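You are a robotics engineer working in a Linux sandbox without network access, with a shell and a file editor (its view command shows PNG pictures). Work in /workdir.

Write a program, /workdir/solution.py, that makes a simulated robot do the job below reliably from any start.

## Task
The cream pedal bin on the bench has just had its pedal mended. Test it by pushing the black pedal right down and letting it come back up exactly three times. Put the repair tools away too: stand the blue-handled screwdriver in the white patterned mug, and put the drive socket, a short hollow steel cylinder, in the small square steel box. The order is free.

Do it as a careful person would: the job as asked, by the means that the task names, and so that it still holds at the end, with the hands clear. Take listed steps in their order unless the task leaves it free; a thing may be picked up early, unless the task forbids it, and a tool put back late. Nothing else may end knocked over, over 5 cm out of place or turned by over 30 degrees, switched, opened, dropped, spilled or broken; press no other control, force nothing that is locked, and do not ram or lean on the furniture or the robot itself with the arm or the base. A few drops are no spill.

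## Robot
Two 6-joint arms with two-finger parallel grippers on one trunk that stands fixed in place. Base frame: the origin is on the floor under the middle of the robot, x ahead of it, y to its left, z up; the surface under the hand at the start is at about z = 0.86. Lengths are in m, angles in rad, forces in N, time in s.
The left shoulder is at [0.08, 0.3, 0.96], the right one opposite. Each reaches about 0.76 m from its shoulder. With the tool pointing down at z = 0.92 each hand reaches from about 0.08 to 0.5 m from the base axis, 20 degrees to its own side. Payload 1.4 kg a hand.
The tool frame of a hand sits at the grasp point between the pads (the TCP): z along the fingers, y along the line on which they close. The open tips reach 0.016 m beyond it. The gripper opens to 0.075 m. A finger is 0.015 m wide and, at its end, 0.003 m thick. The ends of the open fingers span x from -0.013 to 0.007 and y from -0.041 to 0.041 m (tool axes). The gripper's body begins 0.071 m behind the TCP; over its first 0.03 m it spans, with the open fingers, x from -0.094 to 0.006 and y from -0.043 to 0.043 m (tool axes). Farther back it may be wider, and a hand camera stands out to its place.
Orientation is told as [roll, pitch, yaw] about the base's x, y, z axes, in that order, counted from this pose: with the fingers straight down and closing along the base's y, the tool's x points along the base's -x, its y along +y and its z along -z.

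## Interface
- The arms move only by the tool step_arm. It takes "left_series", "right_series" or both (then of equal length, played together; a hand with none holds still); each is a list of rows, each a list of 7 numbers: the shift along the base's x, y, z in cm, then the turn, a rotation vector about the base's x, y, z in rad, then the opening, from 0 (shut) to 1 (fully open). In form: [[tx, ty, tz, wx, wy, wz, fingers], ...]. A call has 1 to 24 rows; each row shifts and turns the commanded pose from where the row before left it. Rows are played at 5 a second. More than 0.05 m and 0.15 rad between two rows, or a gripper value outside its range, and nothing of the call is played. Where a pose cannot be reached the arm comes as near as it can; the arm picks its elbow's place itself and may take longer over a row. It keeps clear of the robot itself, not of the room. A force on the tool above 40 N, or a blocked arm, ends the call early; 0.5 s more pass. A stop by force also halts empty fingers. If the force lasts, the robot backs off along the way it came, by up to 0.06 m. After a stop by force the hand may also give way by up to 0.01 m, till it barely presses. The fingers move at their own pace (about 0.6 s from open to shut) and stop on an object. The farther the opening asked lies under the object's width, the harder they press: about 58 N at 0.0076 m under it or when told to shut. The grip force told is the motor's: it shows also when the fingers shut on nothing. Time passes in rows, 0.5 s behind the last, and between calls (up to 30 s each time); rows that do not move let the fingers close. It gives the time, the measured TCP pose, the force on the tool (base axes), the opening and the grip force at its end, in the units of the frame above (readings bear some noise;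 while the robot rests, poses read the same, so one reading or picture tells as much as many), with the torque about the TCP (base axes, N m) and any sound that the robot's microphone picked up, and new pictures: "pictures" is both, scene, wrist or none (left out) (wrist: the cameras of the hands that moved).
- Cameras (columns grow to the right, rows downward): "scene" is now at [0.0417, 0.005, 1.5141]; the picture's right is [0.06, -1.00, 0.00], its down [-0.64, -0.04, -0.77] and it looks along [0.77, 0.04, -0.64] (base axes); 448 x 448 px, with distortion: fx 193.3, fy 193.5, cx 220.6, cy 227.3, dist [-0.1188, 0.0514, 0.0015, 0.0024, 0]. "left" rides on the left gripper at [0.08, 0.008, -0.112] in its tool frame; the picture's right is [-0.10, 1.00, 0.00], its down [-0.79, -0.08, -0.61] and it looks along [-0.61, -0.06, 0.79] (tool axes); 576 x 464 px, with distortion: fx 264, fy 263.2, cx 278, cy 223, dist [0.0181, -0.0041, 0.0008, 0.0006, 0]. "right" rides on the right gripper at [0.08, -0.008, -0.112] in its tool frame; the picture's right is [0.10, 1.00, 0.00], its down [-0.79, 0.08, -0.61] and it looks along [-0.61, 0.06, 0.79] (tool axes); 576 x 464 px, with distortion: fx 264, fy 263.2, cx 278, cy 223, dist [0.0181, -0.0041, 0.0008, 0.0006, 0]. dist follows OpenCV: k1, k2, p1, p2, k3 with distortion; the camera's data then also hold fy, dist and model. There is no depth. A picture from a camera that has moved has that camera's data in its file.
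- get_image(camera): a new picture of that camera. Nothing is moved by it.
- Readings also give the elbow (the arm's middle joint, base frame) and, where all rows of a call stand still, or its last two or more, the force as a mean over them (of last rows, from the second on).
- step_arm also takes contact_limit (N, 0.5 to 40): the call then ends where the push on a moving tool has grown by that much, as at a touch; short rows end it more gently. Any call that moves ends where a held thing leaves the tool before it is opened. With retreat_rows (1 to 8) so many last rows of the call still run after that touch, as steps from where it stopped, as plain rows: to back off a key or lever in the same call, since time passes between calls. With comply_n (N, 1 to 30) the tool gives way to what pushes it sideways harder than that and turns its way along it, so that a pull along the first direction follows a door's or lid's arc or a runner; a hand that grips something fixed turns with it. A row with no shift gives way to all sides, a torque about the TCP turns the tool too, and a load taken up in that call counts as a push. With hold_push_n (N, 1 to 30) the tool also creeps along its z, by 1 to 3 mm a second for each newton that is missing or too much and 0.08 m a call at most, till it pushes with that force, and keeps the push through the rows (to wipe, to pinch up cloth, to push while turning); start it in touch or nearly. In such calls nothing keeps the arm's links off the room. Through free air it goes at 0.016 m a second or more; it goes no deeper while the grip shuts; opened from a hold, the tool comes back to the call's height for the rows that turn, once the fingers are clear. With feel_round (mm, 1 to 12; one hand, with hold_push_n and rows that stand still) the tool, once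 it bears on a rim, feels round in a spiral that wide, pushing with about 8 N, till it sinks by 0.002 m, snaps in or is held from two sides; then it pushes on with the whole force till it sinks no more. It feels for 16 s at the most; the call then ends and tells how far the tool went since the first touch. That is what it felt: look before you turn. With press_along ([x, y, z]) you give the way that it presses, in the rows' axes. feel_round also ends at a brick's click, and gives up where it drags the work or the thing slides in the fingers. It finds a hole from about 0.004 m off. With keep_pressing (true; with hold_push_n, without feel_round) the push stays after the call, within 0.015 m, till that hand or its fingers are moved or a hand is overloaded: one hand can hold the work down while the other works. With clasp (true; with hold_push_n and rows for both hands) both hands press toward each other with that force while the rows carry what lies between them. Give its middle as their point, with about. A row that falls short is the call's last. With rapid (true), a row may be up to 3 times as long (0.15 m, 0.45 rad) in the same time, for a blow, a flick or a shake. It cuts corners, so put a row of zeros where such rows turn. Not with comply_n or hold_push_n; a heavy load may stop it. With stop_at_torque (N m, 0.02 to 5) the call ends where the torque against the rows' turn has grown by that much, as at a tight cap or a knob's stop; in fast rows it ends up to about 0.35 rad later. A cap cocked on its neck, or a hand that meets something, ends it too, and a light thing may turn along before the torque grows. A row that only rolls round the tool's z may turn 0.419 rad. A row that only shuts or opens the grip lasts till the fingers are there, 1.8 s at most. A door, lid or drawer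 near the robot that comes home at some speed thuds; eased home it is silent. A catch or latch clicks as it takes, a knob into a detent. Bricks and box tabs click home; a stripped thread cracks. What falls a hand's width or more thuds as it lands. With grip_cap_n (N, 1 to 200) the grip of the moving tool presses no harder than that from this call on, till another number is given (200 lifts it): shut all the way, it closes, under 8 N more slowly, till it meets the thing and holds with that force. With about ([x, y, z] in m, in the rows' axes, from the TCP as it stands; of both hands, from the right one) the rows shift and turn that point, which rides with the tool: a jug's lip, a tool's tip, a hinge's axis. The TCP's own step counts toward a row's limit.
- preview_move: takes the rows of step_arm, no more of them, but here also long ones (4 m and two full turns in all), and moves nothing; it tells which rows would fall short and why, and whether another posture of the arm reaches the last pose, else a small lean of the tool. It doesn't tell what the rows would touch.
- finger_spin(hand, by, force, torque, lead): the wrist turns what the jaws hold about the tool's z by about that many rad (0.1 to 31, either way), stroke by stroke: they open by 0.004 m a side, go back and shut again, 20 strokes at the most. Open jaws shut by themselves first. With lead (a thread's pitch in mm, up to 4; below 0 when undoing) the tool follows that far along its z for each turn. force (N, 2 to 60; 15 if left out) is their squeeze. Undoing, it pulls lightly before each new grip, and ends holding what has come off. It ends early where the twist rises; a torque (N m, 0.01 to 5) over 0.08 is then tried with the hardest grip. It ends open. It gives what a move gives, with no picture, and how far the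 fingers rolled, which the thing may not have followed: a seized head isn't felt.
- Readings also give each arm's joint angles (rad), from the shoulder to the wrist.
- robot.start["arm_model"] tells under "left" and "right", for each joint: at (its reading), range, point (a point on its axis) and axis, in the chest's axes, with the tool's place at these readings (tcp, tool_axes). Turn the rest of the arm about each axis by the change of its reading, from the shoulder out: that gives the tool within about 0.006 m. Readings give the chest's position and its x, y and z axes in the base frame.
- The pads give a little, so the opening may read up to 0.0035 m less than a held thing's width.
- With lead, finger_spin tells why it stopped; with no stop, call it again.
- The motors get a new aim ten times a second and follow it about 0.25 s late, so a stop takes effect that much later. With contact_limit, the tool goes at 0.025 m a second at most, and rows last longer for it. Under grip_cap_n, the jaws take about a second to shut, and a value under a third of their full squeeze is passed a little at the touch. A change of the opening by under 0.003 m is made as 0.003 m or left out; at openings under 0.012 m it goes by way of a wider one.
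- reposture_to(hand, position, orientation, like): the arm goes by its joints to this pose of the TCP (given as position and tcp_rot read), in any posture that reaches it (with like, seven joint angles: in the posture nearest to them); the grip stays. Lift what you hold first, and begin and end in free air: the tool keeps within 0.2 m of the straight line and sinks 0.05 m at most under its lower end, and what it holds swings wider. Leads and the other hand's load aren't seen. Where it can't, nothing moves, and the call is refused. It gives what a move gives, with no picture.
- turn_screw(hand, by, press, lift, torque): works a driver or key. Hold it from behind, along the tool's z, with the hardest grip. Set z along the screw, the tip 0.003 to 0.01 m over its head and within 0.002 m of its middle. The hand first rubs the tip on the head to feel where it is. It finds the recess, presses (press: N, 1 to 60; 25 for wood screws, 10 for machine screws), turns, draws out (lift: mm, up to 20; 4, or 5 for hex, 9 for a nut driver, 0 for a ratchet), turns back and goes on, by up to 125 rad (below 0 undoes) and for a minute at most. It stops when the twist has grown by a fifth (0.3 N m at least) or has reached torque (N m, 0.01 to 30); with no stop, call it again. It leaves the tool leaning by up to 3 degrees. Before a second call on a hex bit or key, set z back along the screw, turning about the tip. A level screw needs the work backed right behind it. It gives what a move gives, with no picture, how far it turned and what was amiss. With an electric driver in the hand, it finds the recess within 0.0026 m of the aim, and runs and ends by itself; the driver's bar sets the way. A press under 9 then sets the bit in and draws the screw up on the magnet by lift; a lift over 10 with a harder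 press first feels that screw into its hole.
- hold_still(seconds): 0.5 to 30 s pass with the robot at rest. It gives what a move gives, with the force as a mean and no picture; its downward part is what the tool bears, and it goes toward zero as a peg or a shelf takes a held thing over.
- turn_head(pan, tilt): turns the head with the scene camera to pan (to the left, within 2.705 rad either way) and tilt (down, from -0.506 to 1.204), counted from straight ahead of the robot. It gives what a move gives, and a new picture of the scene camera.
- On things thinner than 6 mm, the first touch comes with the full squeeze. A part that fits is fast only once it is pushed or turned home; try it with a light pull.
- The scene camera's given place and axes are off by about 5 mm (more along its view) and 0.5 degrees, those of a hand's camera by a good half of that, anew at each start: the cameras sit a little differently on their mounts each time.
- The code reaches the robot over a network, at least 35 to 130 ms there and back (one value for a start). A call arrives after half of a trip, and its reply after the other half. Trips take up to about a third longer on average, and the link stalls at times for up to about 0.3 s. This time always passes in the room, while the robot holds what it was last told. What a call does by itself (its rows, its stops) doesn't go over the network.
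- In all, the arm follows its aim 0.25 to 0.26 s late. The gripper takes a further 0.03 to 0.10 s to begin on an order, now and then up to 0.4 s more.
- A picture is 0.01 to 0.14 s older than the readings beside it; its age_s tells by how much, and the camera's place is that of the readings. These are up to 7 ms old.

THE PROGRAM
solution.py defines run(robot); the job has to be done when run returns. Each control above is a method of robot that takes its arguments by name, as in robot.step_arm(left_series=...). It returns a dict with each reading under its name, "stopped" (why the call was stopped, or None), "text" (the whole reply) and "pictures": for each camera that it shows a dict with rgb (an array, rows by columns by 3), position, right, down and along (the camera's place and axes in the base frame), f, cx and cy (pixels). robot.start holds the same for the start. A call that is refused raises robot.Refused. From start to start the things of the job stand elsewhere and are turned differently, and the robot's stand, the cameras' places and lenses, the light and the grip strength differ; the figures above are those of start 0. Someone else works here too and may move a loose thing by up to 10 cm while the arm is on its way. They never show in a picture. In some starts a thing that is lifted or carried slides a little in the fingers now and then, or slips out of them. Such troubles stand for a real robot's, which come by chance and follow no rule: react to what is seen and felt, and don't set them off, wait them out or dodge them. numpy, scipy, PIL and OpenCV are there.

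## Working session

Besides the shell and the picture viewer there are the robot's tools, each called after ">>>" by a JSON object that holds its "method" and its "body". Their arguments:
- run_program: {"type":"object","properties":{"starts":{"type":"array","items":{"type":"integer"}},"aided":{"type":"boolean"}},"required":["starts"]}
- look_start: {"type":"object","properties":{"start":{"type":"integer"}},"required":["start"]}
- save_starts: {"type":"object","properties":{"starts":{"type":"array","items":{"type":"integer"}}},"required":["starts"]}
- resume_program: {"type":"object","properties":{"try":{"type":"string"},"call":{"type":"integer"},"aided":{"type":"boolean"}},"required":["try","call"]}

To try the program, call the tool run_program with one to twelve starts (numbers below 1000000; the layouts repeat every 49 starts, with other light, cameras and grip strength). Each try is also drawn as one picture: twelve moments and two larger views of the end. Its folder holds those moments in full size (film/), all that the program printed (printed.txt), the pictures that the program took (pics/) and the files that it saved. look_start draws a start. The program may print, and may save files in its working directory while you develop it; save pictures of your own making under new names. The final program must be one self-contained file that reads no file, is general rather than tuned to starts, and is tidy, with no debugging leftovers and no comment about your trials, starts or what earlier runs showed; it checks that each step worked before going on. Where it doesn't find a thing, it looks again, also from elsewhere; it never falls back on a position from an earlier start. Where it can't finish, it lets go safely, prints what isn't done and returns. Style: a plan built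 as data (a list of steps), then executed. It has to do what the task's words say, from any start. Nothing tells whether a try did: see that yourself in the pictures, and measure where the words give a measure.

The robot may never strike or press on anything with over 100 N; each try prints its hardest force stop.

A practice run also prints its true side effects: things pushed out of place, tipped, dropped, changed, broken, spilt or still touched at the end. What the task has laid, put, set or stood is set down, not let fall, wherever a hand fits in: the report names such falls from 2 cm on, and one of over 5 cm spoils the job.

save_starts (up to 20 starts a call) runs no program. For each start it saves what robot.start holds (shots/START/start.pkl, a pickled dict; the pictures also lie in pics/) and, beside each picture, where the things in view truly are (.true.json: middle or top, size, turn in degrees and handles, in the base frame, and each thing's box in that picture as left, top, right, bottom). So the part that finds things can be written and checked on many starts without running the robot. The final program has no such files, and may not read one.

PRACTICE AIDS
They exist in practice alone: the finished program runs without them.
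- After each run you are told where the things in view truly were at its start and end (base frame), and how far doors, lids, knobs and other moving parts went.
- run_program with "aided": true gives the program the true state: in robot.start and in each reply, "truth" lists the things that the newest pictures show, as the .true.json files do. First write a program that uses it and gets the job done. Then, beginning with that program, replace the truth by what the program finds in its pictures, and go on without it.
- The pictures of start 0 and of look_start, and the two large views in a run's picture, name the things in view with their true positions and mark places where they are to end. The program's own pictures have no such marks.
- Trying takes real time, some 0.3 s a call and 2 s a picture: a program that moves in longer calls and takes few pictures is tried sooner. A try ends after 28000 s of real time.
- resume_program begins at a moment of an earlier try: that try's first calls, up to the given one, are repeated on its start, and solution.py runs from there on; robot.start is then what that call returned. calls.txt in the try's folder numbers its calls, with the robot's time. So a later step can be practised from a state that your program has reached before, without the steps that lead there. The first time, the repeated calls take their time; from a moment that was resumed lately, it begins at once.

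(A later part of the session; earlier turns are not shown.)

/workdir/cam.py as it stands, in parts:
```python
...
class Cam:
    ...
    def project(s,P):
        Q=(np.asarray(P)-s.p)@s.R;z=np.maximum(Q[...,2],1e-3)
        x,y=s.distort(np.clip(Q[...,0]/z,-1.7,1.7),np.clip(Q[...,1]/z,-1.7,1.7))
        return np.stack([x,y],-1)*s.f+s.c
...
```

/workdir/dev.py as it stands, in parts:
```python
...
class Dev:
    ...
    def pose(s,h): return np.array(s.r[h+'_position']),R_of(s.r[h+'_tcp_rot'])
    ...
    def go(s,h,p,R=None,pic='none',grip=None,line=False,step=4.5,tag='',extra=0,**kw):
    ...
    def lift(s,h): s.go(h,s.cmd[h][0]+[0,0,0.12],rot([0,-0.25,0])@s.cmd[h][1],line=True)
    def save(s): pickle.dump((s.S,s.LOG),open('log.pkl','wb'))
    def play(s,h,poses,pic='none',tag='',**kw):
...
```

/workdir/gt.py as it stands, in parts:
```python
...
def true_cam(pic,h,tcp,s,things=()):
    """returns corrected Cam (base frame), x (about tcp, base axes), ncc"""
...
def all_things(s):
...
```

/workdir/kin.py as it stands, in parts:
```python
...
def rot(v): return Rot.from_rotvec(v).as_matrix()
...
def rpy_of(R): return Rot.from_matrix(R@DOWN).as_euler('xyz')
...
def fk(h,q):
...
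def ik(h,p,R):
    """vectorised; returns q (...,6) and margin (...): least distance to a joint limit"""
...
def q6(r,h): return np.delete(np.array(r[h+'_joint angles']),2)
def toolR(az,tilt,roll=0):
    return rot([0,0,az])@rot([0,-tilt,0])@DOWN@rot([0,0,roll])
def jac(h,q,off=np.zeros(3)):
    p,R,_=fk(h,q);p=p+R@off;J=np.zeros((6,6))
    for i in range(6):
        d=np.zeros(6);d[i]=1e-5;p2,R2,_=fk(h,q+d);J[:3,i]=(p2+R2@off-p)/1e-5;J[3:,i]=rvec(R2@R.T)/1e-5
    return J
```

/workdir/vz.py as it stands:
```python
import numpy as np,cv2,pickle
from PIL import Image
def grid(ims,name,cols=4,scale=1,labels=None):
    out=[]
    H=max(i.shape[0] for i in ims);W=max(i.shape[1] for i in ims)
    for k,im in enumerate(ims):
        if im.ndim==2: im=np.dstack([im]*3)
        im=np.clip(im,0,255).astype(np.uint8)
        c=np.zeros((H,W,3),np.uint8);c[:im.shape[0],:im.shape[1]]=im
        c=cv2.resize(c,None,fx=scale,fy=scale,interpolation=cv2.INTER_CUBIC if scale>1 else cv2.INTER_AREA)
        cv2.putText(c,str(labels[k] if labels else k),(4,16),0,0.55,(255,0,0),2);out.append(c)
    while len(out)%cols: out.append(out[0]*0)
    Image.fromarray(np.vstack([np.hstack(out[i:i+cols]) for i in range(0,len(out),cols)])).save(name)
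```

>>> {"method": "run_program", "body": {"starts": [30]}}

```text
start 30: the program ran to its end; ended at 138 s after 65 calls; force stops 0; side effects: none; picture: runs/013_start30/film.png
truly, at the start (base frame, m): pedal middle [0.559, 0.05, 0.899], turned to -0.0 degrees (shut 0.0, open 6.0); 70 mm blue screwdriver middle [0.448, 0.214, 0.873], turned -142.0 degrees; 19 mm drive socket middle [0.424, -0.037, 0.875], turned 86.0 degrees; steel back box top [0.512, -0.151, 0.863], turned -24.0 degrees; steel back box middle [0.512, -0.151, 0.872], turned -24.0 degrees; voltage pen middle [0.62, -0.288, 0.87], turned 85.0 degrees; patterned mug middle [0.697, 0.277, 0.913], turned 18.0 degrees; pedal bin middle [0.709, 0.05, 1.032], turned -90.0 degrees
truly, at the end (base frame, m): pedal middle [0.559, 0.05, 0.899], turned to -0.0 degrees (shut 0.0, open 6.0); 70 mm blue screwdriver middle [0.448, 0.214, 0.873], turned -142.0 degrees; 19 mm drive socket middle [0.424, -0.037, 0.875], turned 86.0 degrees; steel back box top [0.512, -0.151, 0.863], turned -24.0 degrees; patterned mug middle [0.697, 0.277, 0.913], turned 18.0 degrees; steel back box middle [0.512, -0.151, 0.872], turned -24.0 degrees; voltage pen middle [0.62, -0.288, 0.87], turned 85.0 degrees; pedal bin middle [0.709, 0.05, 1.032], turned -90.0 degrees
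truly, parts that move: pedal turns from 0 (shut) to 6 (open) degrees: -0 at the start, -0 to -0 on the way, -0 at the end; pedal bin lid turns from 0 (shut) to 94 (open) degrees: -0 at the start, -0 to -0 on the way, -0 at the end
ramp1 row 24 F 28 lag 170 dq [0.17 0.09 0.25] Fr [-3.5, -0.5, 1.5] p [0.5841, 0.3989, 0.8731] ): the arm was blocked (hand on 
ramp2 row 14 F 31 lag 180 dq [0.19 0.13 0.18] Fr [-3.0, -1.5, 4.5] p [0.5735, 0.3981, 0.8732] ): the arm was blocked (hand on 
hold13 row 18 F 13 lag 76 dq [0.08 0.05 0.07] Fr [-8.0, -1.4, 17.6] p [0.5757, 0.3984, 0.8703] 
hold15 row 18 F 15 lag 87 dq [0.09 0.07 0.07] Fr [-6.3, -1.6, 20.0] p [0.5752, 0.3991, 0.8698] 
hold17 row 18 F 17 lag 98 dq [0.1  0.06 0.1 ] Fr [-9.0, -2.6, 22.1] p [0.5741, 0.3994, 0.8694] 
hold19 row 19 F 19 lag 107 dq [0.1  0.08 0.1 ] Fr [-8.7, -1.0, 24.0] p [0.5738, 0.3981, 0.8664] 
hold21 row 19 F 21 lag 115 dq [0.12 0.08 0.13] Fr [-9.7, -1.3, 26.9] p [0.5725, 0.3984, 0.8632] 
hold25 row 20 F 25 lag 135 dq [0.13 0.1  0.14] Fr [-9.7, -0.6, 28.7] p [0.5705, 0.3978, 0.8603] 
k40 ramp1 row 23 F 27 lag 144 dq [0.17 0.11 0.09] Fr [-1.7, 0.3, 2.7] p [0.5778, 0.3997, 0.8735] ): the arm was blocked (hand on 
k40 hold19 row 19 F 19 lag 98 dq [0.11 0.07 0.07] Fr [-11.2, -1.7, 22.1] p [0.5771, 0.3987, 0.8692] 
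fx ramp1 row 24 F 32 lag 140 dq [0.17 0.09 0.08] Fr [-1.5, -0.7, 1.8] p [0.5803, 0.4009, 0.8738] ): the arm was blocked (hand on 
fx hold21 row 19 F 21 lag 89 dq [0.11 0.06 0.05] Fr [-10.6, -1.9, 22.0] p [0.5775, 0.4002, 0.8697] 
hp row 18 F 13 lag 72 dq [0.06 0.05 0.08] Fr [-12.8, -1.4, 25.8] p [0.5765, 0.3987, 0.8646] 
hp2 row 7 F 21 lag 128 dq [0.13 0.09 0.14] Fr [-1.5, -0.3, 3.5] p [0.5791, 0.3998, 0.8733] : the arm was blocked (hand on s
comply row 20 F 25 lag 136 dq [0.13 0.1  0.16] Fr [-8.5, -1.1, 27.5] p [0.5725, 0.399, 0.8602] 
rapid row 20 F 25 lag 136 dq [0.13 0.1  0.15] Fr [-10.3, -0.9, 29.0] p [0.5722, 0.3992, 0.8602]
```

```bash
cd /workdir; cat > /tmp/i.py <<'E'
import sys;sys.path.insert(0,'/workdir')
from dev import *
S,L=pickle.load(open(f'/workdir/runs/013_start30/log.pkl','rb'))
for h,p,R,r in L[2:]:
    if p is None: continue
    qc=ik(h,p,R)[0];q=q6(r,h)
    if r[h+'_position'][2]>0.885: continue
    print(r['t'],np.array(r[h+'_position']),'dq',(qc-q).round(3)[1:4],'q',q[1:4].round(2),'F',r[h+'_force'],'T',r[h+'_ft_torque'],'tau',(jac(h,q).T@np.r_[r[h+'_force'],r[h+'_ft_torque']]).round(2)[1:4],(r['stopped'] or '')[:20])
print(L[12][3]['text'])
E
python /tmp/i.py
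```

```text
6.4 [0.5826 0.3991 0.8727] dq [ 0.037  0.029 -0.051] q [0.59 1.64 0.14] F [-3.3, -0.6, 10.3] T [0.0, -0.02, -0.03] tau [-5.   -2.75 -0.72] 
12.3 [0.5841 0.3989 0.8731] dq [0.166 0.091 0.253] q [0.58 1.66 0.12] F [-3.5, -0.5, 1.5] T [-0.02, -0.04, -0.03] tau [-0.5   0.5   0.47] stopped in row 24 (l
13.0 [0.5714 0.3962 0.8759] dq [-0.036 -0.014 -0.032] q [0.58 1.61 0.25] F [-1.7, -0.4, -3.6] T [0.02, -0.07, 0.0] tau [1.88 1.74 0.74] 
13.8 [0.5697 0.397  0.8816] dq [-0.032 -0.012 -0.025] q [0.58 1.58 0.3 ] F [0.5, 0.2, -2.5] T [0.0, -0.05, -0.03] tau [1.16 0.68 0.13] 
15.8 [0.574  0.3988 0.8721] dq [ 0.046  0.033 -0.103] q [0.58 1.64 0.2 ] F [-6.6, -0.8, 15.5] T [-0.08, 0.16, 0.01] tau [-7.04 -3.34 -0.41] 
19.1 [0.5735 0.3981 0.8732] dq [0.258 0.184 0.261] q [0.58 1.63 0.21] F [-3.0, -1.5, 4.5] T [0.05, 0.04, 0.0] tau [-1.95 -0.59  0.14] stopped in row 14 (l
19.8 [0.5631 0.3961 0.8774] dq [-0.037 -0.015 -0.016] q [0.58 1.58 0.33] F [-0.9, -0.5, -2.9] T [0.03, -0.05, 0.01] tau [1.45 1.25 0.48] 
20.6 [0.5687 0.3973 0.8812] dq [-0.032 -0.012 -0.03 ] q [0.58 1.58 0.31] F [-0.7, -0.3, -2.2] T [0.02, 0.01, 0.0] tau [1.16 1.01 0.42] 
22.7 [0.5771 0.3988 0.8721] dq [ 0.041  0.035 -0.089] q [0.59 1.64 0.18] F [-6.1, -1.1, 15.7] T [-0.04, 0.03, -0.04] tau [-7.37 -3.71 -0.7 ] 
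26.9 [0.5757 0.3984 0.8703] dq [0.077 0.054 0.067] q [0.59 1.63 0.19] F [-8.0, -1.4, 17.6] T [0.0, -0.06, 0.01] tau [-8.21 -3.85 -0.6 ] 
31.0 [0.577  0.3997 0.8721] dq [ 0.041  0.036 -0.091] q [0.59 1.63 0.18] F [-7.0, -1.0, 13.9] T [0.0, 0.04, -0.02] tau [-6.38 -2.79 -0.29] 
35.2 [0.5752 0.3991 0.8698] dq [0.087 0.068 0.074] q [0.59 1.63 0.2 ] F [-6.3, -1.6, 20.0] T [-0.02, -0.02, 0.04] tau [-9.53 -5.17 -1.19] 
39.4 [0.5763 0.3985 0.8718] dq [ 0.046  0.028 -0.084] q [0.58 1.64 0.18] F [-6.9, -1.2, 16.1] T [-0.07, 0.08, -0.07] tau [-7.44 -3.56 -0.55] 
43.6 [0.5741 0.3994 0.8694] dq [0.103 0.064 0.099] q [0.59 1.64 0.19] F [-9.0, -2.6, 22.1] T [0.08, -0.1, 0.01] tau [-10.39  -5.11  -0.97] 
44.8 [0.5659 0.3971 0.8801] dq [-0.025 -0.02  -0.006] q [0.8  1.12 0.82] F [-8.4, -1.7, -2.1] T [0.02, -0.09, 0.04] tau [1.63 2.81 2.06] 
45.9 [0.5744 0.3979 0.885 ] dq [-0.037  0.004 -0.025] q [0.58 1.56 0.3 ] F [6.7, 1.1, -0.8] T [-0.05, 0.07, -0.02] tau [-0.03 -1.64 -1.27] 
47.9 [0.5765 0.3985 0.8722] dq [ 0.044  0.029 -0.086] q [0.58 1.64 0.18] F [-6.7, -1.6, 15.3] T [-0.05, 0.07, -0.03] tau [-7.05 -3.31 -0.47] 
52.3 [0.5738 0.3981 0.8664] dq [0.105 0.081 0.103] q [0.6  1.63 0.2 ] F [-8.7, -1.0, 24.0] T [-0.03, -0.09, -0.02] tau [-11.34  -5.88  -1.23] 
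53.4 [0.5639 0.396  0.8801] dq [-0.017 -0.024 -0.012] q [0.83 1.06 0.88] F [-8.5, -2.0, -1.8] T [0.01, -0.05, 0.0] tau [1.53 2.74 2.12] 
56.6 [0.5759 0.3986 0.8719] dq [ 0.048  0.024 -0.081] q [0.58 1.65 0.18] F [-8.7, -1.1, 15.8] T [-0.05, 0.07, -0.02] tau [-7.14 -2.92 -0.16] 
61.0 [0.5725 0.3984 0.8632] dq [0.117 0.078 0.127] q [0.6  1.64 0.19] F [-9.7, -1.3, 26.9] T [0.01, -0.11, -0.01] tau [-12.66  -6.55  -1.4 ] 
62.4 [0.5675 0.3984 0.8766] dq [-0.024 -0.014  0.002] q [0.87 0.98 0.93] F [-11.2, -2.6, -1.4] T [-0.03, -0.06, 0.02] tau [1.6  3.26 2.77] 
63.5 [0.5753 0.3983 0.8845] dq [-0.037 -0.001 -0.012] q [0.58 1.57 0.29] F [9.4, 1.4, -0.3] T [-0.01, 0.09, -0.01] tau [-0.48 -2.61 -1.89] 
65.5 [0.5764 0.3997 0.8721] dq [ 0.046  0.024 -0.075] q [0.58 1.65 0.17] F [-7.0, -0.7, 15.4] T [-0.03, 0.02, -0.02] tau [-7.16 -3.38 -0.54] 
70.1 [0.5705 0.3978 0.8603] dq [0.131 0.103 0.138] q [0.6  1.64 0.21] F [-9.7, -0.6, 28.7] T [0.0, -0.22, -0.02] tau [-13.6   -7.2   -1.62] 
71.5 [0.5666 0.397  0.8764] dq [-0.002 -0.052  0.033] q [0.94 0.86 1.04] F [-9.1, -2.3, -2.2] T [0.01, -0.14, -0.04] tau [1.74 2.73 2.2 ] 
73.0 [0.5727 0.3994 0.8837] dq [-0.033 -0.007 -0.014] q [0.58 1.57 0.29] F [8.7, 1.7, -0.4] T [0.02, 0.08, 0.07] tau [-0.4  -2.41 -1.76] 
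75.0 [0.5763 0.4006 0.8719] dq [ 0.044  0.029 -0.082] q [0.58 1.64 0.18] F [-7.3, -2.2, 16.0] T [-0.04, 0.17, 0.05] tau [-7.26 -3.26 -0.33] 
80.1 [0.5778 0.3997 0.8735] dq [0.171 0.11  0.093] q [0.58 1.64 0.17] F [-1.7, 0.3, 2.7] T [0.05, -0.11, -0.04] tau [-1.35 -0.6  -0.14] stopped in row 23 (l
80.8 [0.5696 0.3989 0.8786] dq [-0.037 -0.015 -0.006] q [0.58 1.59 0.28] F [2.8, 0.5, -3.5] T [0.02, -0.07, 0.04] tau [ 1.44  0.31 -0.26] 
81.6 [0.5736 0.3993 0.8838] dq [-0.033 -0.008 -0.009] q [0.58 1.57 0.29] F [0.0, -0.5, -1.2] T [0.0, 0.0, -0.02] tau [0.61 0.46 0.17] 
83.8 [0.5784 0.3994 0.8725] dq [ 0.044  0.022 -0.065] q [0.58 1.65 0.16] F [-4.4, -0.3, 13.4] T [-0.03, 0.14, -0.04] tau [-6.27 -3.36 -0.72] 
88.1 [0.5771 0.3987 0.8692] dq [0.112 0.066 0.072] q [0.59 1.65 0.16] F [-11.2, -1.7, 22.1] T [-0.07, -0.15, -0.02] tau [-10.31  -4.58  -0.67] 
92.3 [0.579  0.3999 0.8723] dq [ 0.039  0.033 -0.075] q [0.59 1.64 0.17] F [-6.7, -0.7, 14.2] T [-0.01, -0.03, 0.0] tau [-6.66 -3.1  -0.51] 
97.9 [0.5803 0.4009 0.8738] dq [0.171 0.094 0.08 ] q [0.59 1.63 0.18] F [-1.5, -0.7, 1.8] T [0.05, -0.11, 0.02] tau [-0.9  -0.28 -0.02] stopped in row 24 (l
98.7 [0.5719 0.3987 0.8791] dq [-0.036 -0.015 -0.01 ] q [0.59 1.58 0.29] F [2.6, 0.5, -3.0] T [0.04, -0.06, -0.01] tau [ 1.22  0.2  -0.28] 
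99.5 [0.5736 0.3982 0.8833] dq [-0.033 -0.01  -0.009] q [0.58 1.58 0.29] F [1.8, 1.6, -2.3] T [0.05, -0.02, -0.03] tau [ 0.97  0.18 -0.19] 
101.4 [0.5788 0.3997 0.8723] dq [ 0.041  0.028 -0.07 ] q [0.59 1.64 0.16] F [-5.4, -0.2, 13.3] T [-0.05, 0.05, 0.0] tau [-6.23 -3.11 -0.59] 
105.8 [0.5775 0.4002 0.8697] dq [0.109 0.057 0.048] q [0.59 1.63 0.18] F [-10.6, -1.9, 22.0] T [0.01, -0.07, 0.0] tau [-10.25  -4.65  -0.67] 
110.0 [0.5784 0.3996 0.8722] dq [ 0.041  0.031 -0.077] q [0.59 1.64 0.17] F [-6.4, -0.5, 14.1] T [-0.04, -0.02, -0.03] tau [-6.61 -3.15 -0.54] 
114.2 [0.5765 0.3987 0.8646] dq [0.063 0.053 0.082] q [0.6  1.64 0.18] F [-12.8, -1.4, 25.8] T [-0.07, -0.03, -0.05] tau [-11.84  -5.19  -0.61] 
115.4 [0.5802 0.3994 0.8748] dq [-0.01  -0.068  0.101] q [0.72 1.31 0.56] F [-7.7, -0.6, 1.4] T [0.01, -0.11, -0.03] tau [-0.17  1.59  1.51] 
116.4 [0.5781 0.3996 0.8745] dq [-0.047 -0.04   0.063] q [0.59 1.61 0.22] F [6.3, 1.2, 3.0] T [-0.02, 0.09, 0.02] tau [-1.98 -2.94 -1.63] 
118.3 [0.5783 0.3998 0.8707] dq [ 0.044  0.012 -0.047] q [0.58 1.66 0.14] F [-13.8, -2.9, 23.8] T [-0.11, 0.13, -0.06] tau [-10.69  -4.12  -0.15] 
120.1 [0.5791 0.3998 0.8733] dq [0.129 0.087 0.142] q [0.58 1.64 0.17] F [-1.5, -0.3, 3.5] T [-0.02, -0.09, -0.03] tau [-1.73 -0.89 -0.23] stopped in row 7 (le
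120.9 [0.5711 0.3973 0.8772] dq [-0.038 -0.021  0.002] q [0.58 1.6  0.27] F [-0.3, 1.2, -4.4] T [-0.01, -0.1, -0.02] tau [2.11 1.49 0.44] 
121.7 [0.5737 0.3992 0.8827] dq [-0.035 -0.012 -0.004] q [0.58 1.58 0.28] F [-5.0, -1.3, -2.4] T [-0.01, -0.07, 0.01] tau [1.54 2.33 1.32] 
123.6 [0.5788 0.4003 0.8724] dq [ 0.041  0.031 -0.074] q [0.59 1.64 0.17] F [-6.4, -1.5, 13.5] T [-0.03, 0.01, -0.04] tau [-6.27 -2.86 -0.4 ] 
128.2 [0.5725 0.399  0.8602] dq [0.13  0.095 0.16 ] q [0.6  1.64 0.18] F [-8.5, -1.1, 27.5] T [0.02, -0.25, 0.02] tau [-13.2   -7.22  -1.84] 
129.6 [0.5702 0.3992 0.8765] dq [-0.029  0.006 -0.004] q [0.98 0.77 1.09] F [-10.8, -2.6, -0.8] T [-0.01, -0.06, 0.01] tau [1.26 2.71 2.66] 
133.0 [0.5785 0.4004 0.8722] dq [ 0.042  0.028 -0.07 ] q [0.58 1.64 0.16] F [-7.3, -1.5, 15.0] T [0.0, 0.03, 0.01] tau [-6.94 -3.11 -0.41] 
137.6 [0.5722 0.3992 0.8602] dq [0.128 0.104 0.148] q [0.61 1.63 0.2 ] F [-10.3, -0.9, 29.0] T [0.03, -0.22, 0.01] tau [-13.74  -7.15  -1.58] 
t: 26.9
left_position: [0.5757, 0.3984, 0.8703]
left_tcp_rot: [-0.002, -0.728, 0.201]
left_force: [-8.0, -1.4, 17.6]
left_mean force: [-7.63, -1.39, 18.1]
left_ft_torque: [0.0, -0.06, 0.01]
left_opening: 0.0
left_finger_force: 40.5
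left_joint angles: [-0.187, 0.588, 0.0, 1.634, 0.192, 1.578, 0.01]
left_elbow: [0.224, 0.3313, 1.18]
right_position: [0.3984, -0.2974, 0.8852]
right_tcp_rot: [0.005, -0.007, 0.009]
right_force: [-0.1, 0.3, 0.8]
right_mean force: [0.02, 0.11, 0.13]
right_ft_torque: [-0.01, -0.01, -0.01]
right_opening: 0.0749
right_finger_force: 0.0
right_joint angles: [0.005, 0.466, 0.0, 1.627, 1.042, 1.566, -0.003]
right_elbow: [0.199, -0.2991, 1.196]
left joints allow a turn about the tool's z of: [2.094, -2.094]
chest position: [-0.0003, -0.0003, 0.9599]
chest axes: [[1.0, 0.0, 0.0006], [0.0, 1.0, 0.0003], [-0.0006, -0.0003, 1.0]]
head pan, tilt: [0.225, 0.724]
stops so far: 2
```

```bash
cd /workdir; cat > solution.py <<'E'
import sys
sys.path.insert(0,'/workdir')
from dev import *
import io,contextlib,re
K=np.array([90,90,90,20,20,20.])
def run(robot):
    D=Dev(robot);h='left'
    quiet=lambda: contextlib.redirect_stdout(io.StringIO())
    R=toolR(0.2,0.8);p=np.array([0.58,0.40,0.875])
    with quiet():
        D.lift(h)
        D.go(h,p+[0,0,0.04],R,grip=0)
    def land():
        with quiet():
            D.go(h,D.pose(h)[0]+[0,0,0.04],R,line=True,grip=0)
            r=robot.reposture_to(hand=h,position=list(p+[0,0,0.04]),orientation=list(rpy_of(R)))
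            D.r=r;D.cmd[h]=(p+[0,0,0.04],R)
            D.go(h,p+[0,0,-0.012],R,line=True,step=0.8)
        return D.pose(h)[0]
    def test(name,dqs,**kw):
        p0=land();q0=ik(h,p0,R)[0]
        P=[fk(h,q0+np.r_[0,d,0,0])[:2] for d in dqs]
        with quiet(): r=D.play(h,P,**kw)
        m=re.search(r'row (\d+)',r['stopped'] or '');i=int(m.group(1))-1 if m else len(P)-1
        qc=ik(h,*P[i])[0];q=q6(r,h)
        print(name,'row',i+1,np.round(dqs[i],3),'lag',round(np.linalg.norm(P[i][0]-r[h+'_position'])*1e3),'dq',(qc-q).round(3)[1:4],'Fr',r[h+'_force'],'dp',((r[h+'_position']-p0)*1e3).round(),(r['stopped'] or '')[28:60])
    ramp=lambda a,b,n=24,hold=0:[np.array(a)+(np.array(b)-a)*(k+1)/n for k in range(n)]+[np.array(b)]*hold
    z=[0,0,0]
    test('a',ramp(z,[.05,.03,.0],4,4))
    test('b',ramp(z,[.05,.03,.08],4,4))
    test('c',ramp(z,[.08,.05,.05],6,4))
    test('d',ramp(z,[.08,.05,.15],6,4))
    test('e',ramp(z,[.08,.05,.20],6,4))
    test('f',ramp(z,[.08,.05,.25],6,4))
    test('g',ramp(z,[.12,.07,.1],6,4))
    test('h',ramp(z,[.12,.07,.2],6,4))
    test('i',ramp(z,[.15,.09,.12],6,4))
    test('j',ramp(z,[.17,.10,.12],6,4))
    test('k',ramp(z,[.19,.10,.12],8,4))
    test('l',ramp(z,[.15,.12,.2],8,4))
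    test('m',ramp(z,[.24,.12,.12],24))
    test('n',ramp(z,[.16,.10,.40],24))
    D.save()
E
```

```text
(no output)
```

>>> {"method": "run_program", "body": {"starts": [30], "aided": true}}

```text
start 30: the program ran to its end; ended at 100 s after 58 calls; force stops 0; side effects: none; picture: runs/014_start30/film.png
truly, at the start (base frame, m): pedal middle [0.559, 0.05, 0.899], turned to -0.0 degrees (shut 0.0, open 6.0); 70 mm blue screwdriver middle [0.448, 0.214, 0.873], turned -142.0 degrees; 19 mm drive socket middle [0.424, -0.037, 0.875], turned 86.0 degrees; steel back box top [0.512, -0.151, 0.863], turned -24.0 degrees; steel back box middle [0.512, -0.151, 0.872], turned -24.0 degrees; voltage pen middle [0.62, -0.288, 0.87], turned 85.0 degrees; patterned mug middle [0.697, 0.277, 0.913], turned 18.0 degrees; pedal bin middle [0.709, 0.05, 1.032], turned -90.0 degrees
truly, at the end (base frame, m): pedal middle [0.559, 0.05, 0.899], turned to -0.0 degrees (shut 0.0, open 6.0); 70 mm blue screwdriver middle [0.448, 0.214, 0.873], turned -142.0 degrees; 19 mm drive socket middle [0.424, -0.037, 0.875], turned 86.0 degrees; steel back box top [0.512, -0.151, 0.863], turned -24.0 degrees; patterned mug middle [0.697, 0.277, 0.913], turned 18.0 degrees; steel back box middle [0.512, -0.151, 0.872], turned -24.0 degrees; voltage pen middle [0.62, -0.288, 0.87], turned 85.0 degrees; pedal bin middle [0.709, 0.05, 1.032], turned -90.0 degrees
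truly, parts that move: pedal turns from 0 (shut) to 6 (open) degrees: -0 at the start, -0 to -0 on the way, -0 at the end
a row 8 [0.05 0.03 0.  ] lag 38 dq [0.052 0.013 0.024] Fr [-5.0, -1.0, 7.8] dp [-0. -1. -1.] 
b row 8 [0.05 0.03 0.08] lag 53 dq [0.051 0.026 0.078] Fr [-4.4, -0.4, 7.5] dp [-2. -1. -1.] 
c row 10 [0.08 0.05 0.05] lag 70 dq [0.08  0.038 0.064] Fr [-6.7, -1.5, 14.1] dp [-1. -1. -3.] 
d row 10 [0.08 0.05 0.15] lag 90 dq [0.077 0.046 0.145] Fr [-2.1, -0.4, 11.5] dp [-2.  0. -3.] 
e row 10 [0.08 0.05 0.2 ] lag 107 dq [0.079 0.056 0.204] Fr [-1.6, 0.1, -0.5] dp [3. 1. 2.] ): the arm was blocked (hand on 
f row 10 [0.08 0.05 0.25] lag 120 dq [0.079 0.058 0.259] Fr [0.8, 0.3, 0.5] dp [4. 1. 4.] ): the arm was blocked (hand on 
g row 10 [0.12 0.07 0.1 ] lag 107 dq [0.116 0.064 0.105] Fr [-9.9, -2.0, 18.1] dp [-1. -0. -4.] 
h row 10 [0.12 0.07 0.2 ] lag 125 dq [0.116 0.067 0.189] Fr [-2.2, -0.8, 17.7] dp [-3. -1. -5.] 
i row 10 [0.15 0.09 0.12] lag 130 dq [0.144 0.068 0.146] Fr [-9.7, -2.0, 23.6] dp [-2. -1. -8.] 
j row 10 [0.17 0.1  0.12] lag 141 dq [0.16  0.071 0.153] Fr [-12.3, -2.9, 25.6] dp [ -3.   0. -11.] 
k row 12 [0.19 0.1  0.12] lag 148 dq [0.176 0.08  0.138] Fr [-11.6, -2.6, 28.8] dp [ -4.   1. -12.] 
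l row 12 [0.15 0.12 0.2 ] lag 167 dq [0.159 0.083 0.259] Fr [-2.3, 0.3, 1.2] dp [ 1. -0. -0.] ): the arm was blocked (hand on 
m row 22 [0.22 0.11 0.11] lag 177 dq [0.224 0.091 0.144] Fr [-2.5, 0.7, 2.5] dp [ 1. -0. -0.] ): the arm was blocked (hand on 
n row 24 [0.16 0.1  0.4 ] lag 198 dq [0.16  0.102 0.391] Fr [-6.6, -0.8, 5.1] dp [-1.  1.  0.] ): the arm was blocked (hand on
```

```bash
cd /workdir; cat > /tmp/i.py <<'E'
import sys;sys.path.insert(0,'/workdir')
from dev import *
from vz import grid
ims=[];lab=[]
S,L=pickle.load(open(f'/workdir/runs/006_start0/log.pkl','rb'))
for i,(h,p,R,r) in enumerate(L):
    for c,pic in r.get('pictures',{}).items():
        print(i,c,p)
        ims.append(pic['rgb']);lab.append(f'{i} {c}')
grid(ims,'viz/a.png',4,0.8,lab)
E
python /tmp/i.py
```

```text
4 scene None
5 scene None
6 scene None
7 left [0.42 0.3  1.05]
8 left [0.42 0.3  0.95]
9 left [0.48 0.15 0.96]
10 left [0.48 0.15 0.96]
11 left [0.48 0.15 0.96]
12 left [0.48 0.15 0.96]
13 left [0.52 0.05 0.97]
14 left [0.52 0.05 0.97]
15 left [0.52 0.05 0.97]
16 left [0.55 0.25 1.  ]
17 left [0.45 0.35 1.  ]
18 left [0.42 0.3  0.95]
19 left [0.42 0.3  1.05]
21 right [ 0.42 -0.3   1.05]
22 right [ 0.42 -0.3   0.95]
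23 right [ 0.48 -0.15  0.96]
24 right [ 0.48 -0.15  0.96]
25 right [ 0.48 -0.15  0.96]
26 right [ 0.48 -0.15  0.96]
27 right [ 0.52 -0.05  0.97]
28 right [ 0.52 -0.05  0.97]
29 right [ 0.52 -0.05  0.97]
30 right [ 0.55 -0.25  1.  ]
31 right [ 0.45 -0.35  1.  ]
32 right [ 0.42 -0.3   0.95]
33 right [ 0.42 -0.3   1.05]
```

View /workdir/viz/a.png

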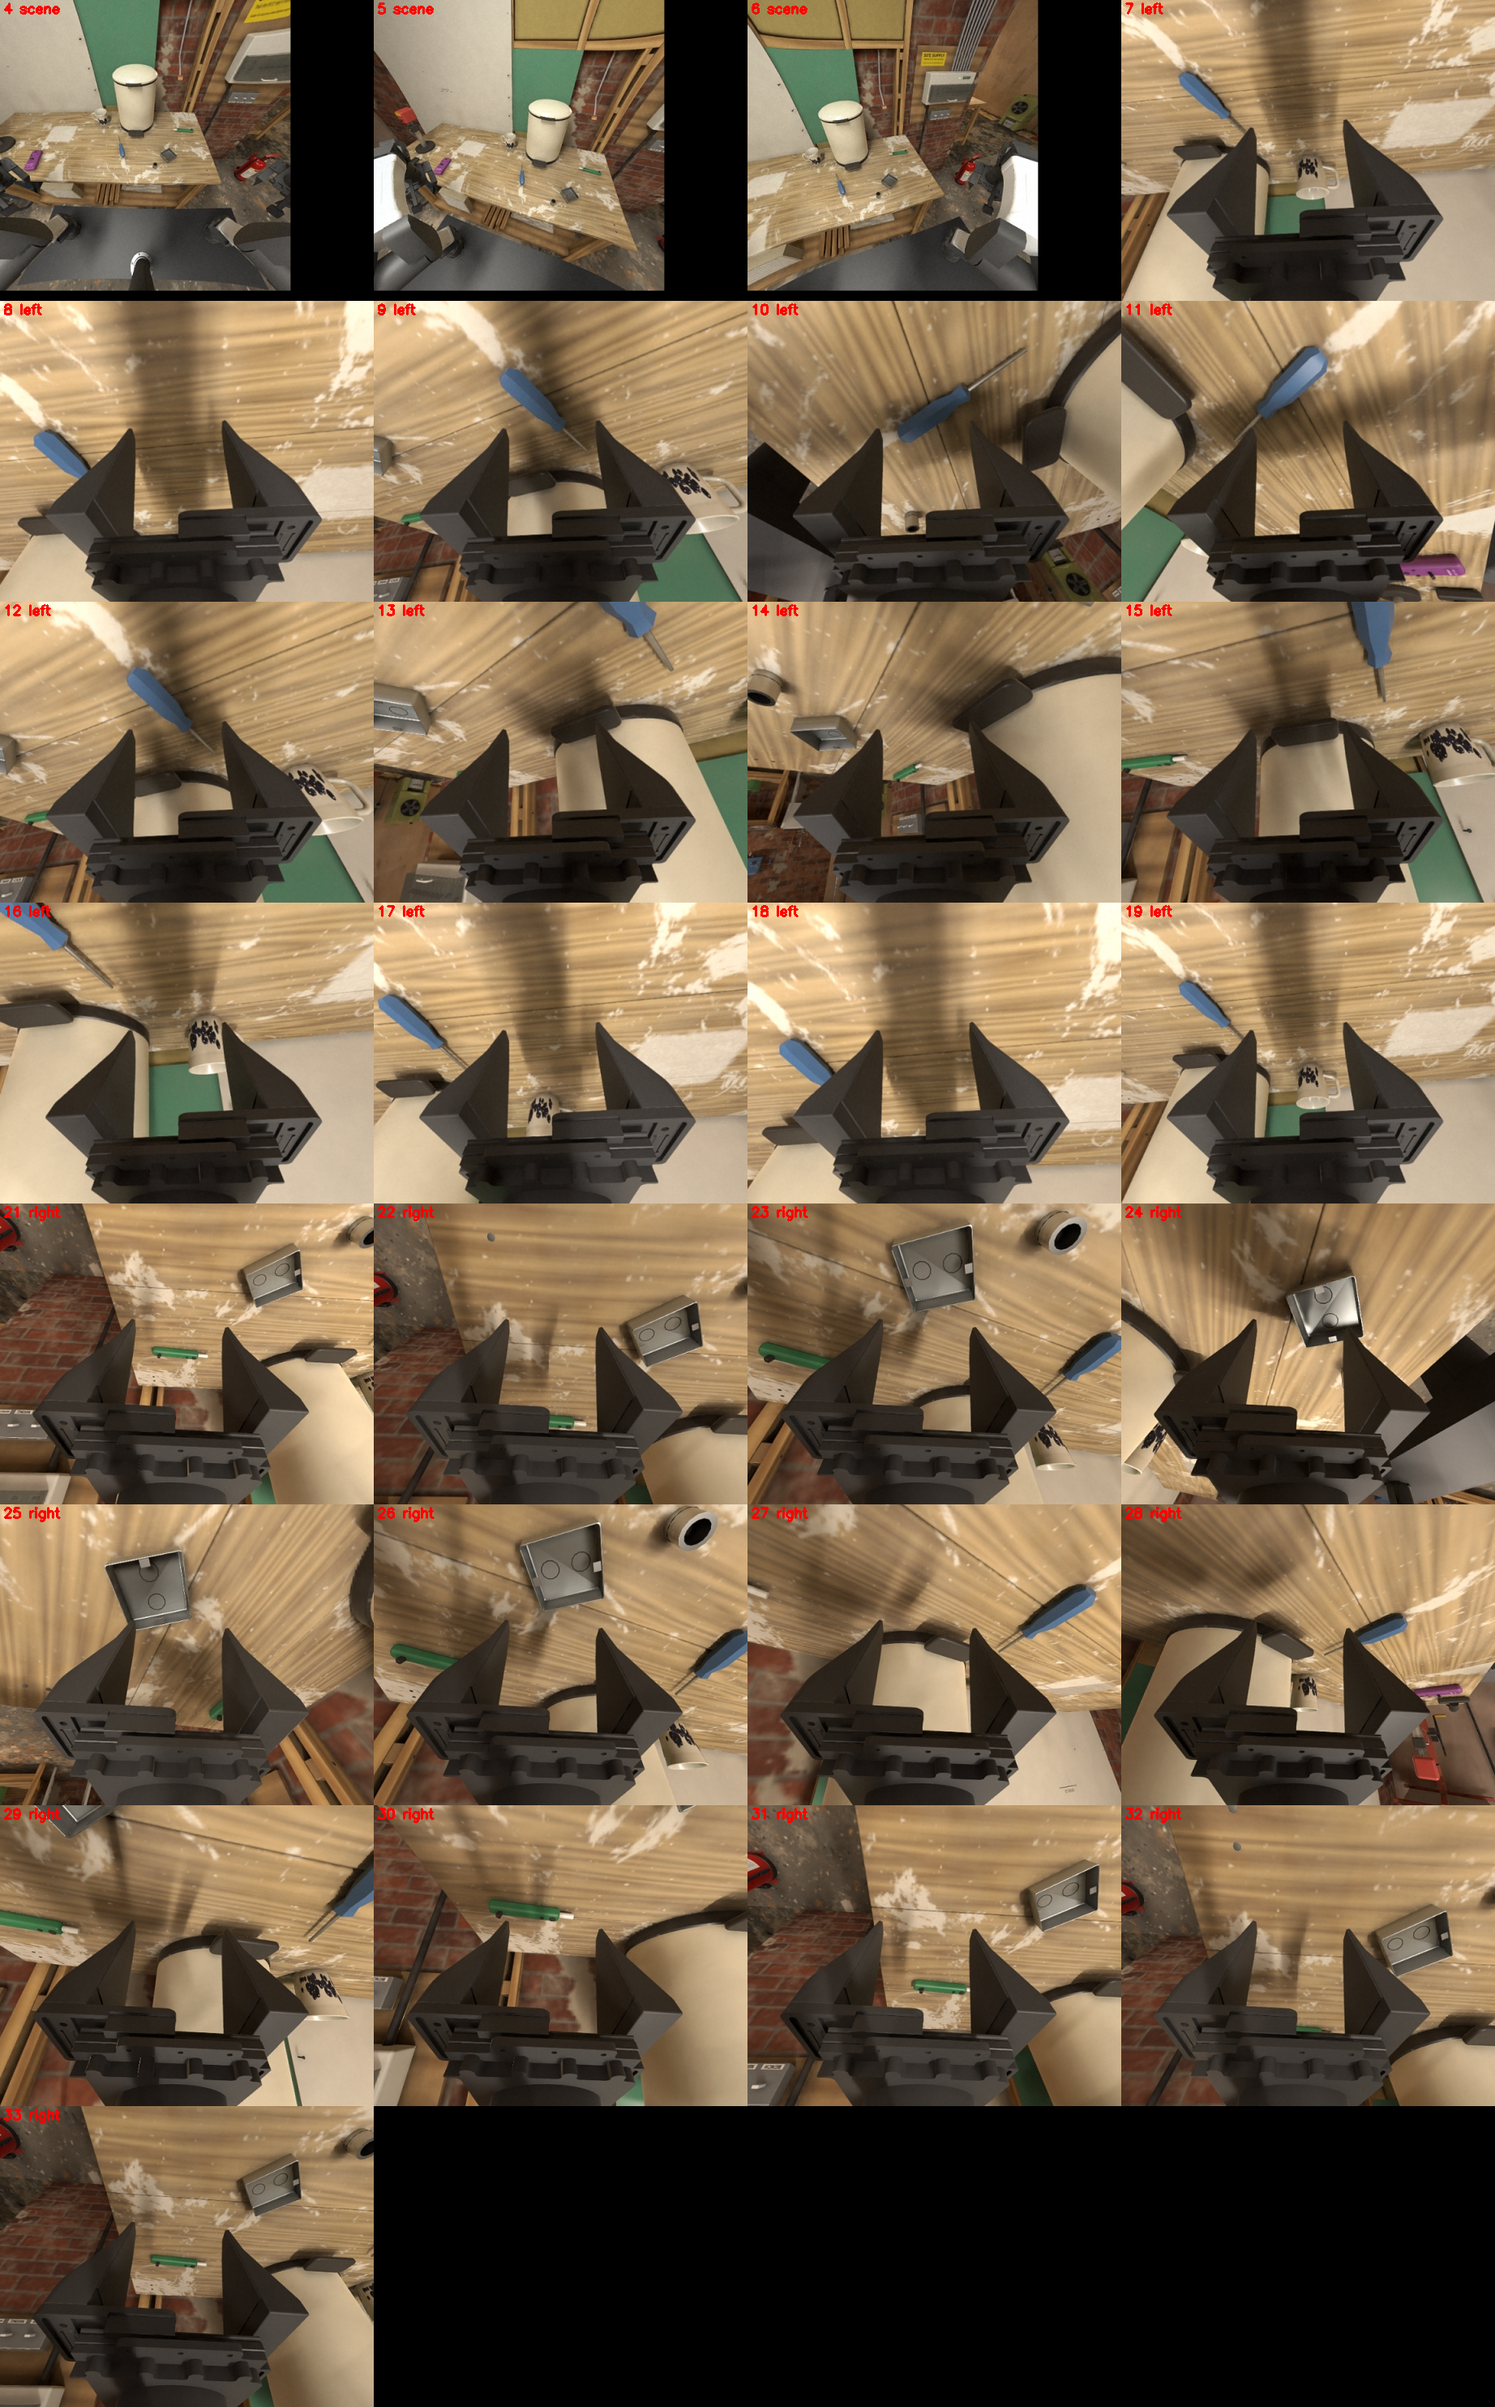

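```bash
cd /workdir; cat > /tmp/i.py <<'E'
import sys;sys.path.insert(0,'/workdir')
from dev import *
import gt,itertools
from cam import Cam
S,L=pickle.load(open(f'/workdir/runs/006_start0/log.pkl','rb'))
print(L[23][3]['truth'])
for i in [9,13,16,23,24,26,27]:
    h,p,R,r=L[i];pic=r['pictures'][h];c=Cam(pic)
    o=gt.true_cam(pic,h,r[h+'_position'],0,gt.all_things(0).values())
    print(i,o[1],o[2])
    for t in r['truth']:
        if 'size' not in t: continue
        C=np.array(list(itertools.product([-.5,.5],repeat=3)))*t['size']@rot([0,0,np.radians(t['yaw'])]).T+t['centre']
        f=lambda c:np.r_[c.project(C).min(0),c.project(C).max(0)].round()
        print('  ',t['name'],t.get('box') or t.get('boxes'),f(c),f(o[0]))
E
python /tmp/i.py; cat shots/0/pics/000_right.true.json | head -c 2500; ls runs/006_start0/pics | head
```

```text
[{'name': 'pedal', 'centre': [0.618, 0.05, 0.899], 'handles': [[0.615, 0.05, 0.904]], 'moves': 'turns', 'axis': [0.0, -1.0, 0.0], 'pivot': [0.863, 0.05, 0.896], 'now': -0.0, 'shut_open': [0.0, 6.0]}, {'name': '70 mm blue screwdriver', 'centre': [0.529, 0.141, 0.873], 'size': [0.17, 0.029, 0.025], 'yaw': 16.0, 'tilt': 0, 'foot_top_z': [0.86, 0.885]}, {'name': 'site mug', 'top': [0.757, 0.302, 0.866], 'size': [0.044, 0.044], 'yaw': 80.0}, {'name': '19 mm drive socket', 'centre': [0.387, -0.068, 0.875], 'size': [0.027, 0.027, 0.03], 'yaw': 139.0, 'tilt': 0, 'foot_top_z': [0.86, 0.89]}, {'name': 'steel back box', 'top': [0.458, -0.152, 0.863], 'size': [0.062, 0.062], 'yaw': 125.0}, {'name': 'steel back box', 'centre': [0.458, -0.152, 0.872], 'size': [0.072, 0.072, 0.025], 'yaw': 125.0, 'tilt': 0, 'foot_top_z': [0.86, 0.885]}, {'name': 'voltage pen', 'centre': [0.679, -0.288, 0.87], 'size': [0.145, 0.022, 0.02], 'yaw': 85.0, 'tilt': 0, 'foot_top_z':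 [0.86, 0.88]}, {'name': 'voltage pen switch', 'centre': [0.674, -0.341, 0.884], 'handles': [[0.674, -0.343, 0.888]], 'moves': 'turns', 'axis': [-1.0, 0.09, 0.0], 'pivot': [0.675, -0.34, 0.88], 'now': -0.0, 'shut_open': [0.0, 40.0]}, {'name': 'pedal bin', 'centre': [0.768, 0.05, 1.032], 'size': [0.25, 0.25, 0.345], 'yaw': -90.0, 'tilt': 0, 'foot_top_z': [0.86, 1.205]}, {'name': 'pedal bin lid', 'centre': [0.767, 0.05, 1.223], 'handles': [[0.631, 0.05, 1.211]], 'moves': 'turns', 'axis': [0.0, 1.0, 0.0], 'pivot': [0.893, 0.05, 1.209], 'now': -0.0, 'shut_open': [0.0, 94.0]}]
9 [ 0.0035  0.0045 -0.0049  0.0314  0.0293 -0.0059] 0.8685113504725716
   70 mm blue screwdriver None [192.  82. 348. 240.] [181.  89. 343. 247.]
{"time_s": 0.0, "things": [{"name": "pedal", "centre": [0.618, 0.05, 0.899], "handles": [[0.615, 0.05, 0.904]], "moves": "turns", "axis": [0.0, -1.0, 0.0], "pivot": [0.863, 0.05, 0.896], "now": -0.0, "shut_open": [0.0, 6.0], "box": [563, 415, 585, 442]}, {"name": "70 mm blue screwdriver", "centre": [0.529, 0.141, 0.873], "size": [0.17, 0.029, 0.025], "yaw": 16.0, "tilt": 0, "foot_top_z": [0.86, 0.885]}, {"name": "site mug", "top": [0.757, 0.302, 0.866], "size": [0.044, 0.044], "yaw": 80.0}, {"name": "19 mm drive socket", "centre": [0.387, -0.068, 0.875], "size": [0.027, 0.027, 0.03], "yaw": 139.0, "tilt": 0, "foot_top_z": [0.86, 0.89]}, {"name": "steel back box", "top": [0.458, -0.152, 0.863], "size": [0.062, 0.062], "yaw": 125.0}, {"name": "steel back box", "centre": [0.458, -0.152, 0.872], "size": [0.072, 0.072, 0.025], "yaw": 125.0, "tilt": 0, "foot_top_z": [0.86, 0.885], "box": [419, 218, 571, 342]}, {"name": "voltage pen", "centre": [0.679, -0.288, 0.87], "size": [0.145, 0.022, 0.02], "yaw": 85.0, "tilt": 0, "foot_top_z": [0.86, 0.88]}, {"name": "patterned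 mug", "centre": [0.76, 0.32, 0.913], "size": [0.125, 0.086, 0.105], "yaw": 80.0, "tilt": 0, "foot_top_z": [0.86, 0.965], "handles": [[0.77, 0.375, 0.92]]}]}000_left.json
000_left.png
000_right.json
000_right.png
000_scene.json
000_scene.png
006_scene.json
006_scene.png
007_scene.json
007_scene.pngTraceback (most recent call last):
  File "/tmp/i.py", line 13, in <module>
    C=np.array(list(itertools.product([-.5,.5],repeat=3)))*t['size']@rot([0,0,np.radians(t['yaw'])]).T+t['centre']
      ~~~~~~~~~~~~~~~~~~~~~~~~~~~~~~~~~~~~~~~~~~~~~~~~~~~~^~~~~~~~~~
ValueError: operands could not be broadcast together with shapes (8,3) (2,) 
```

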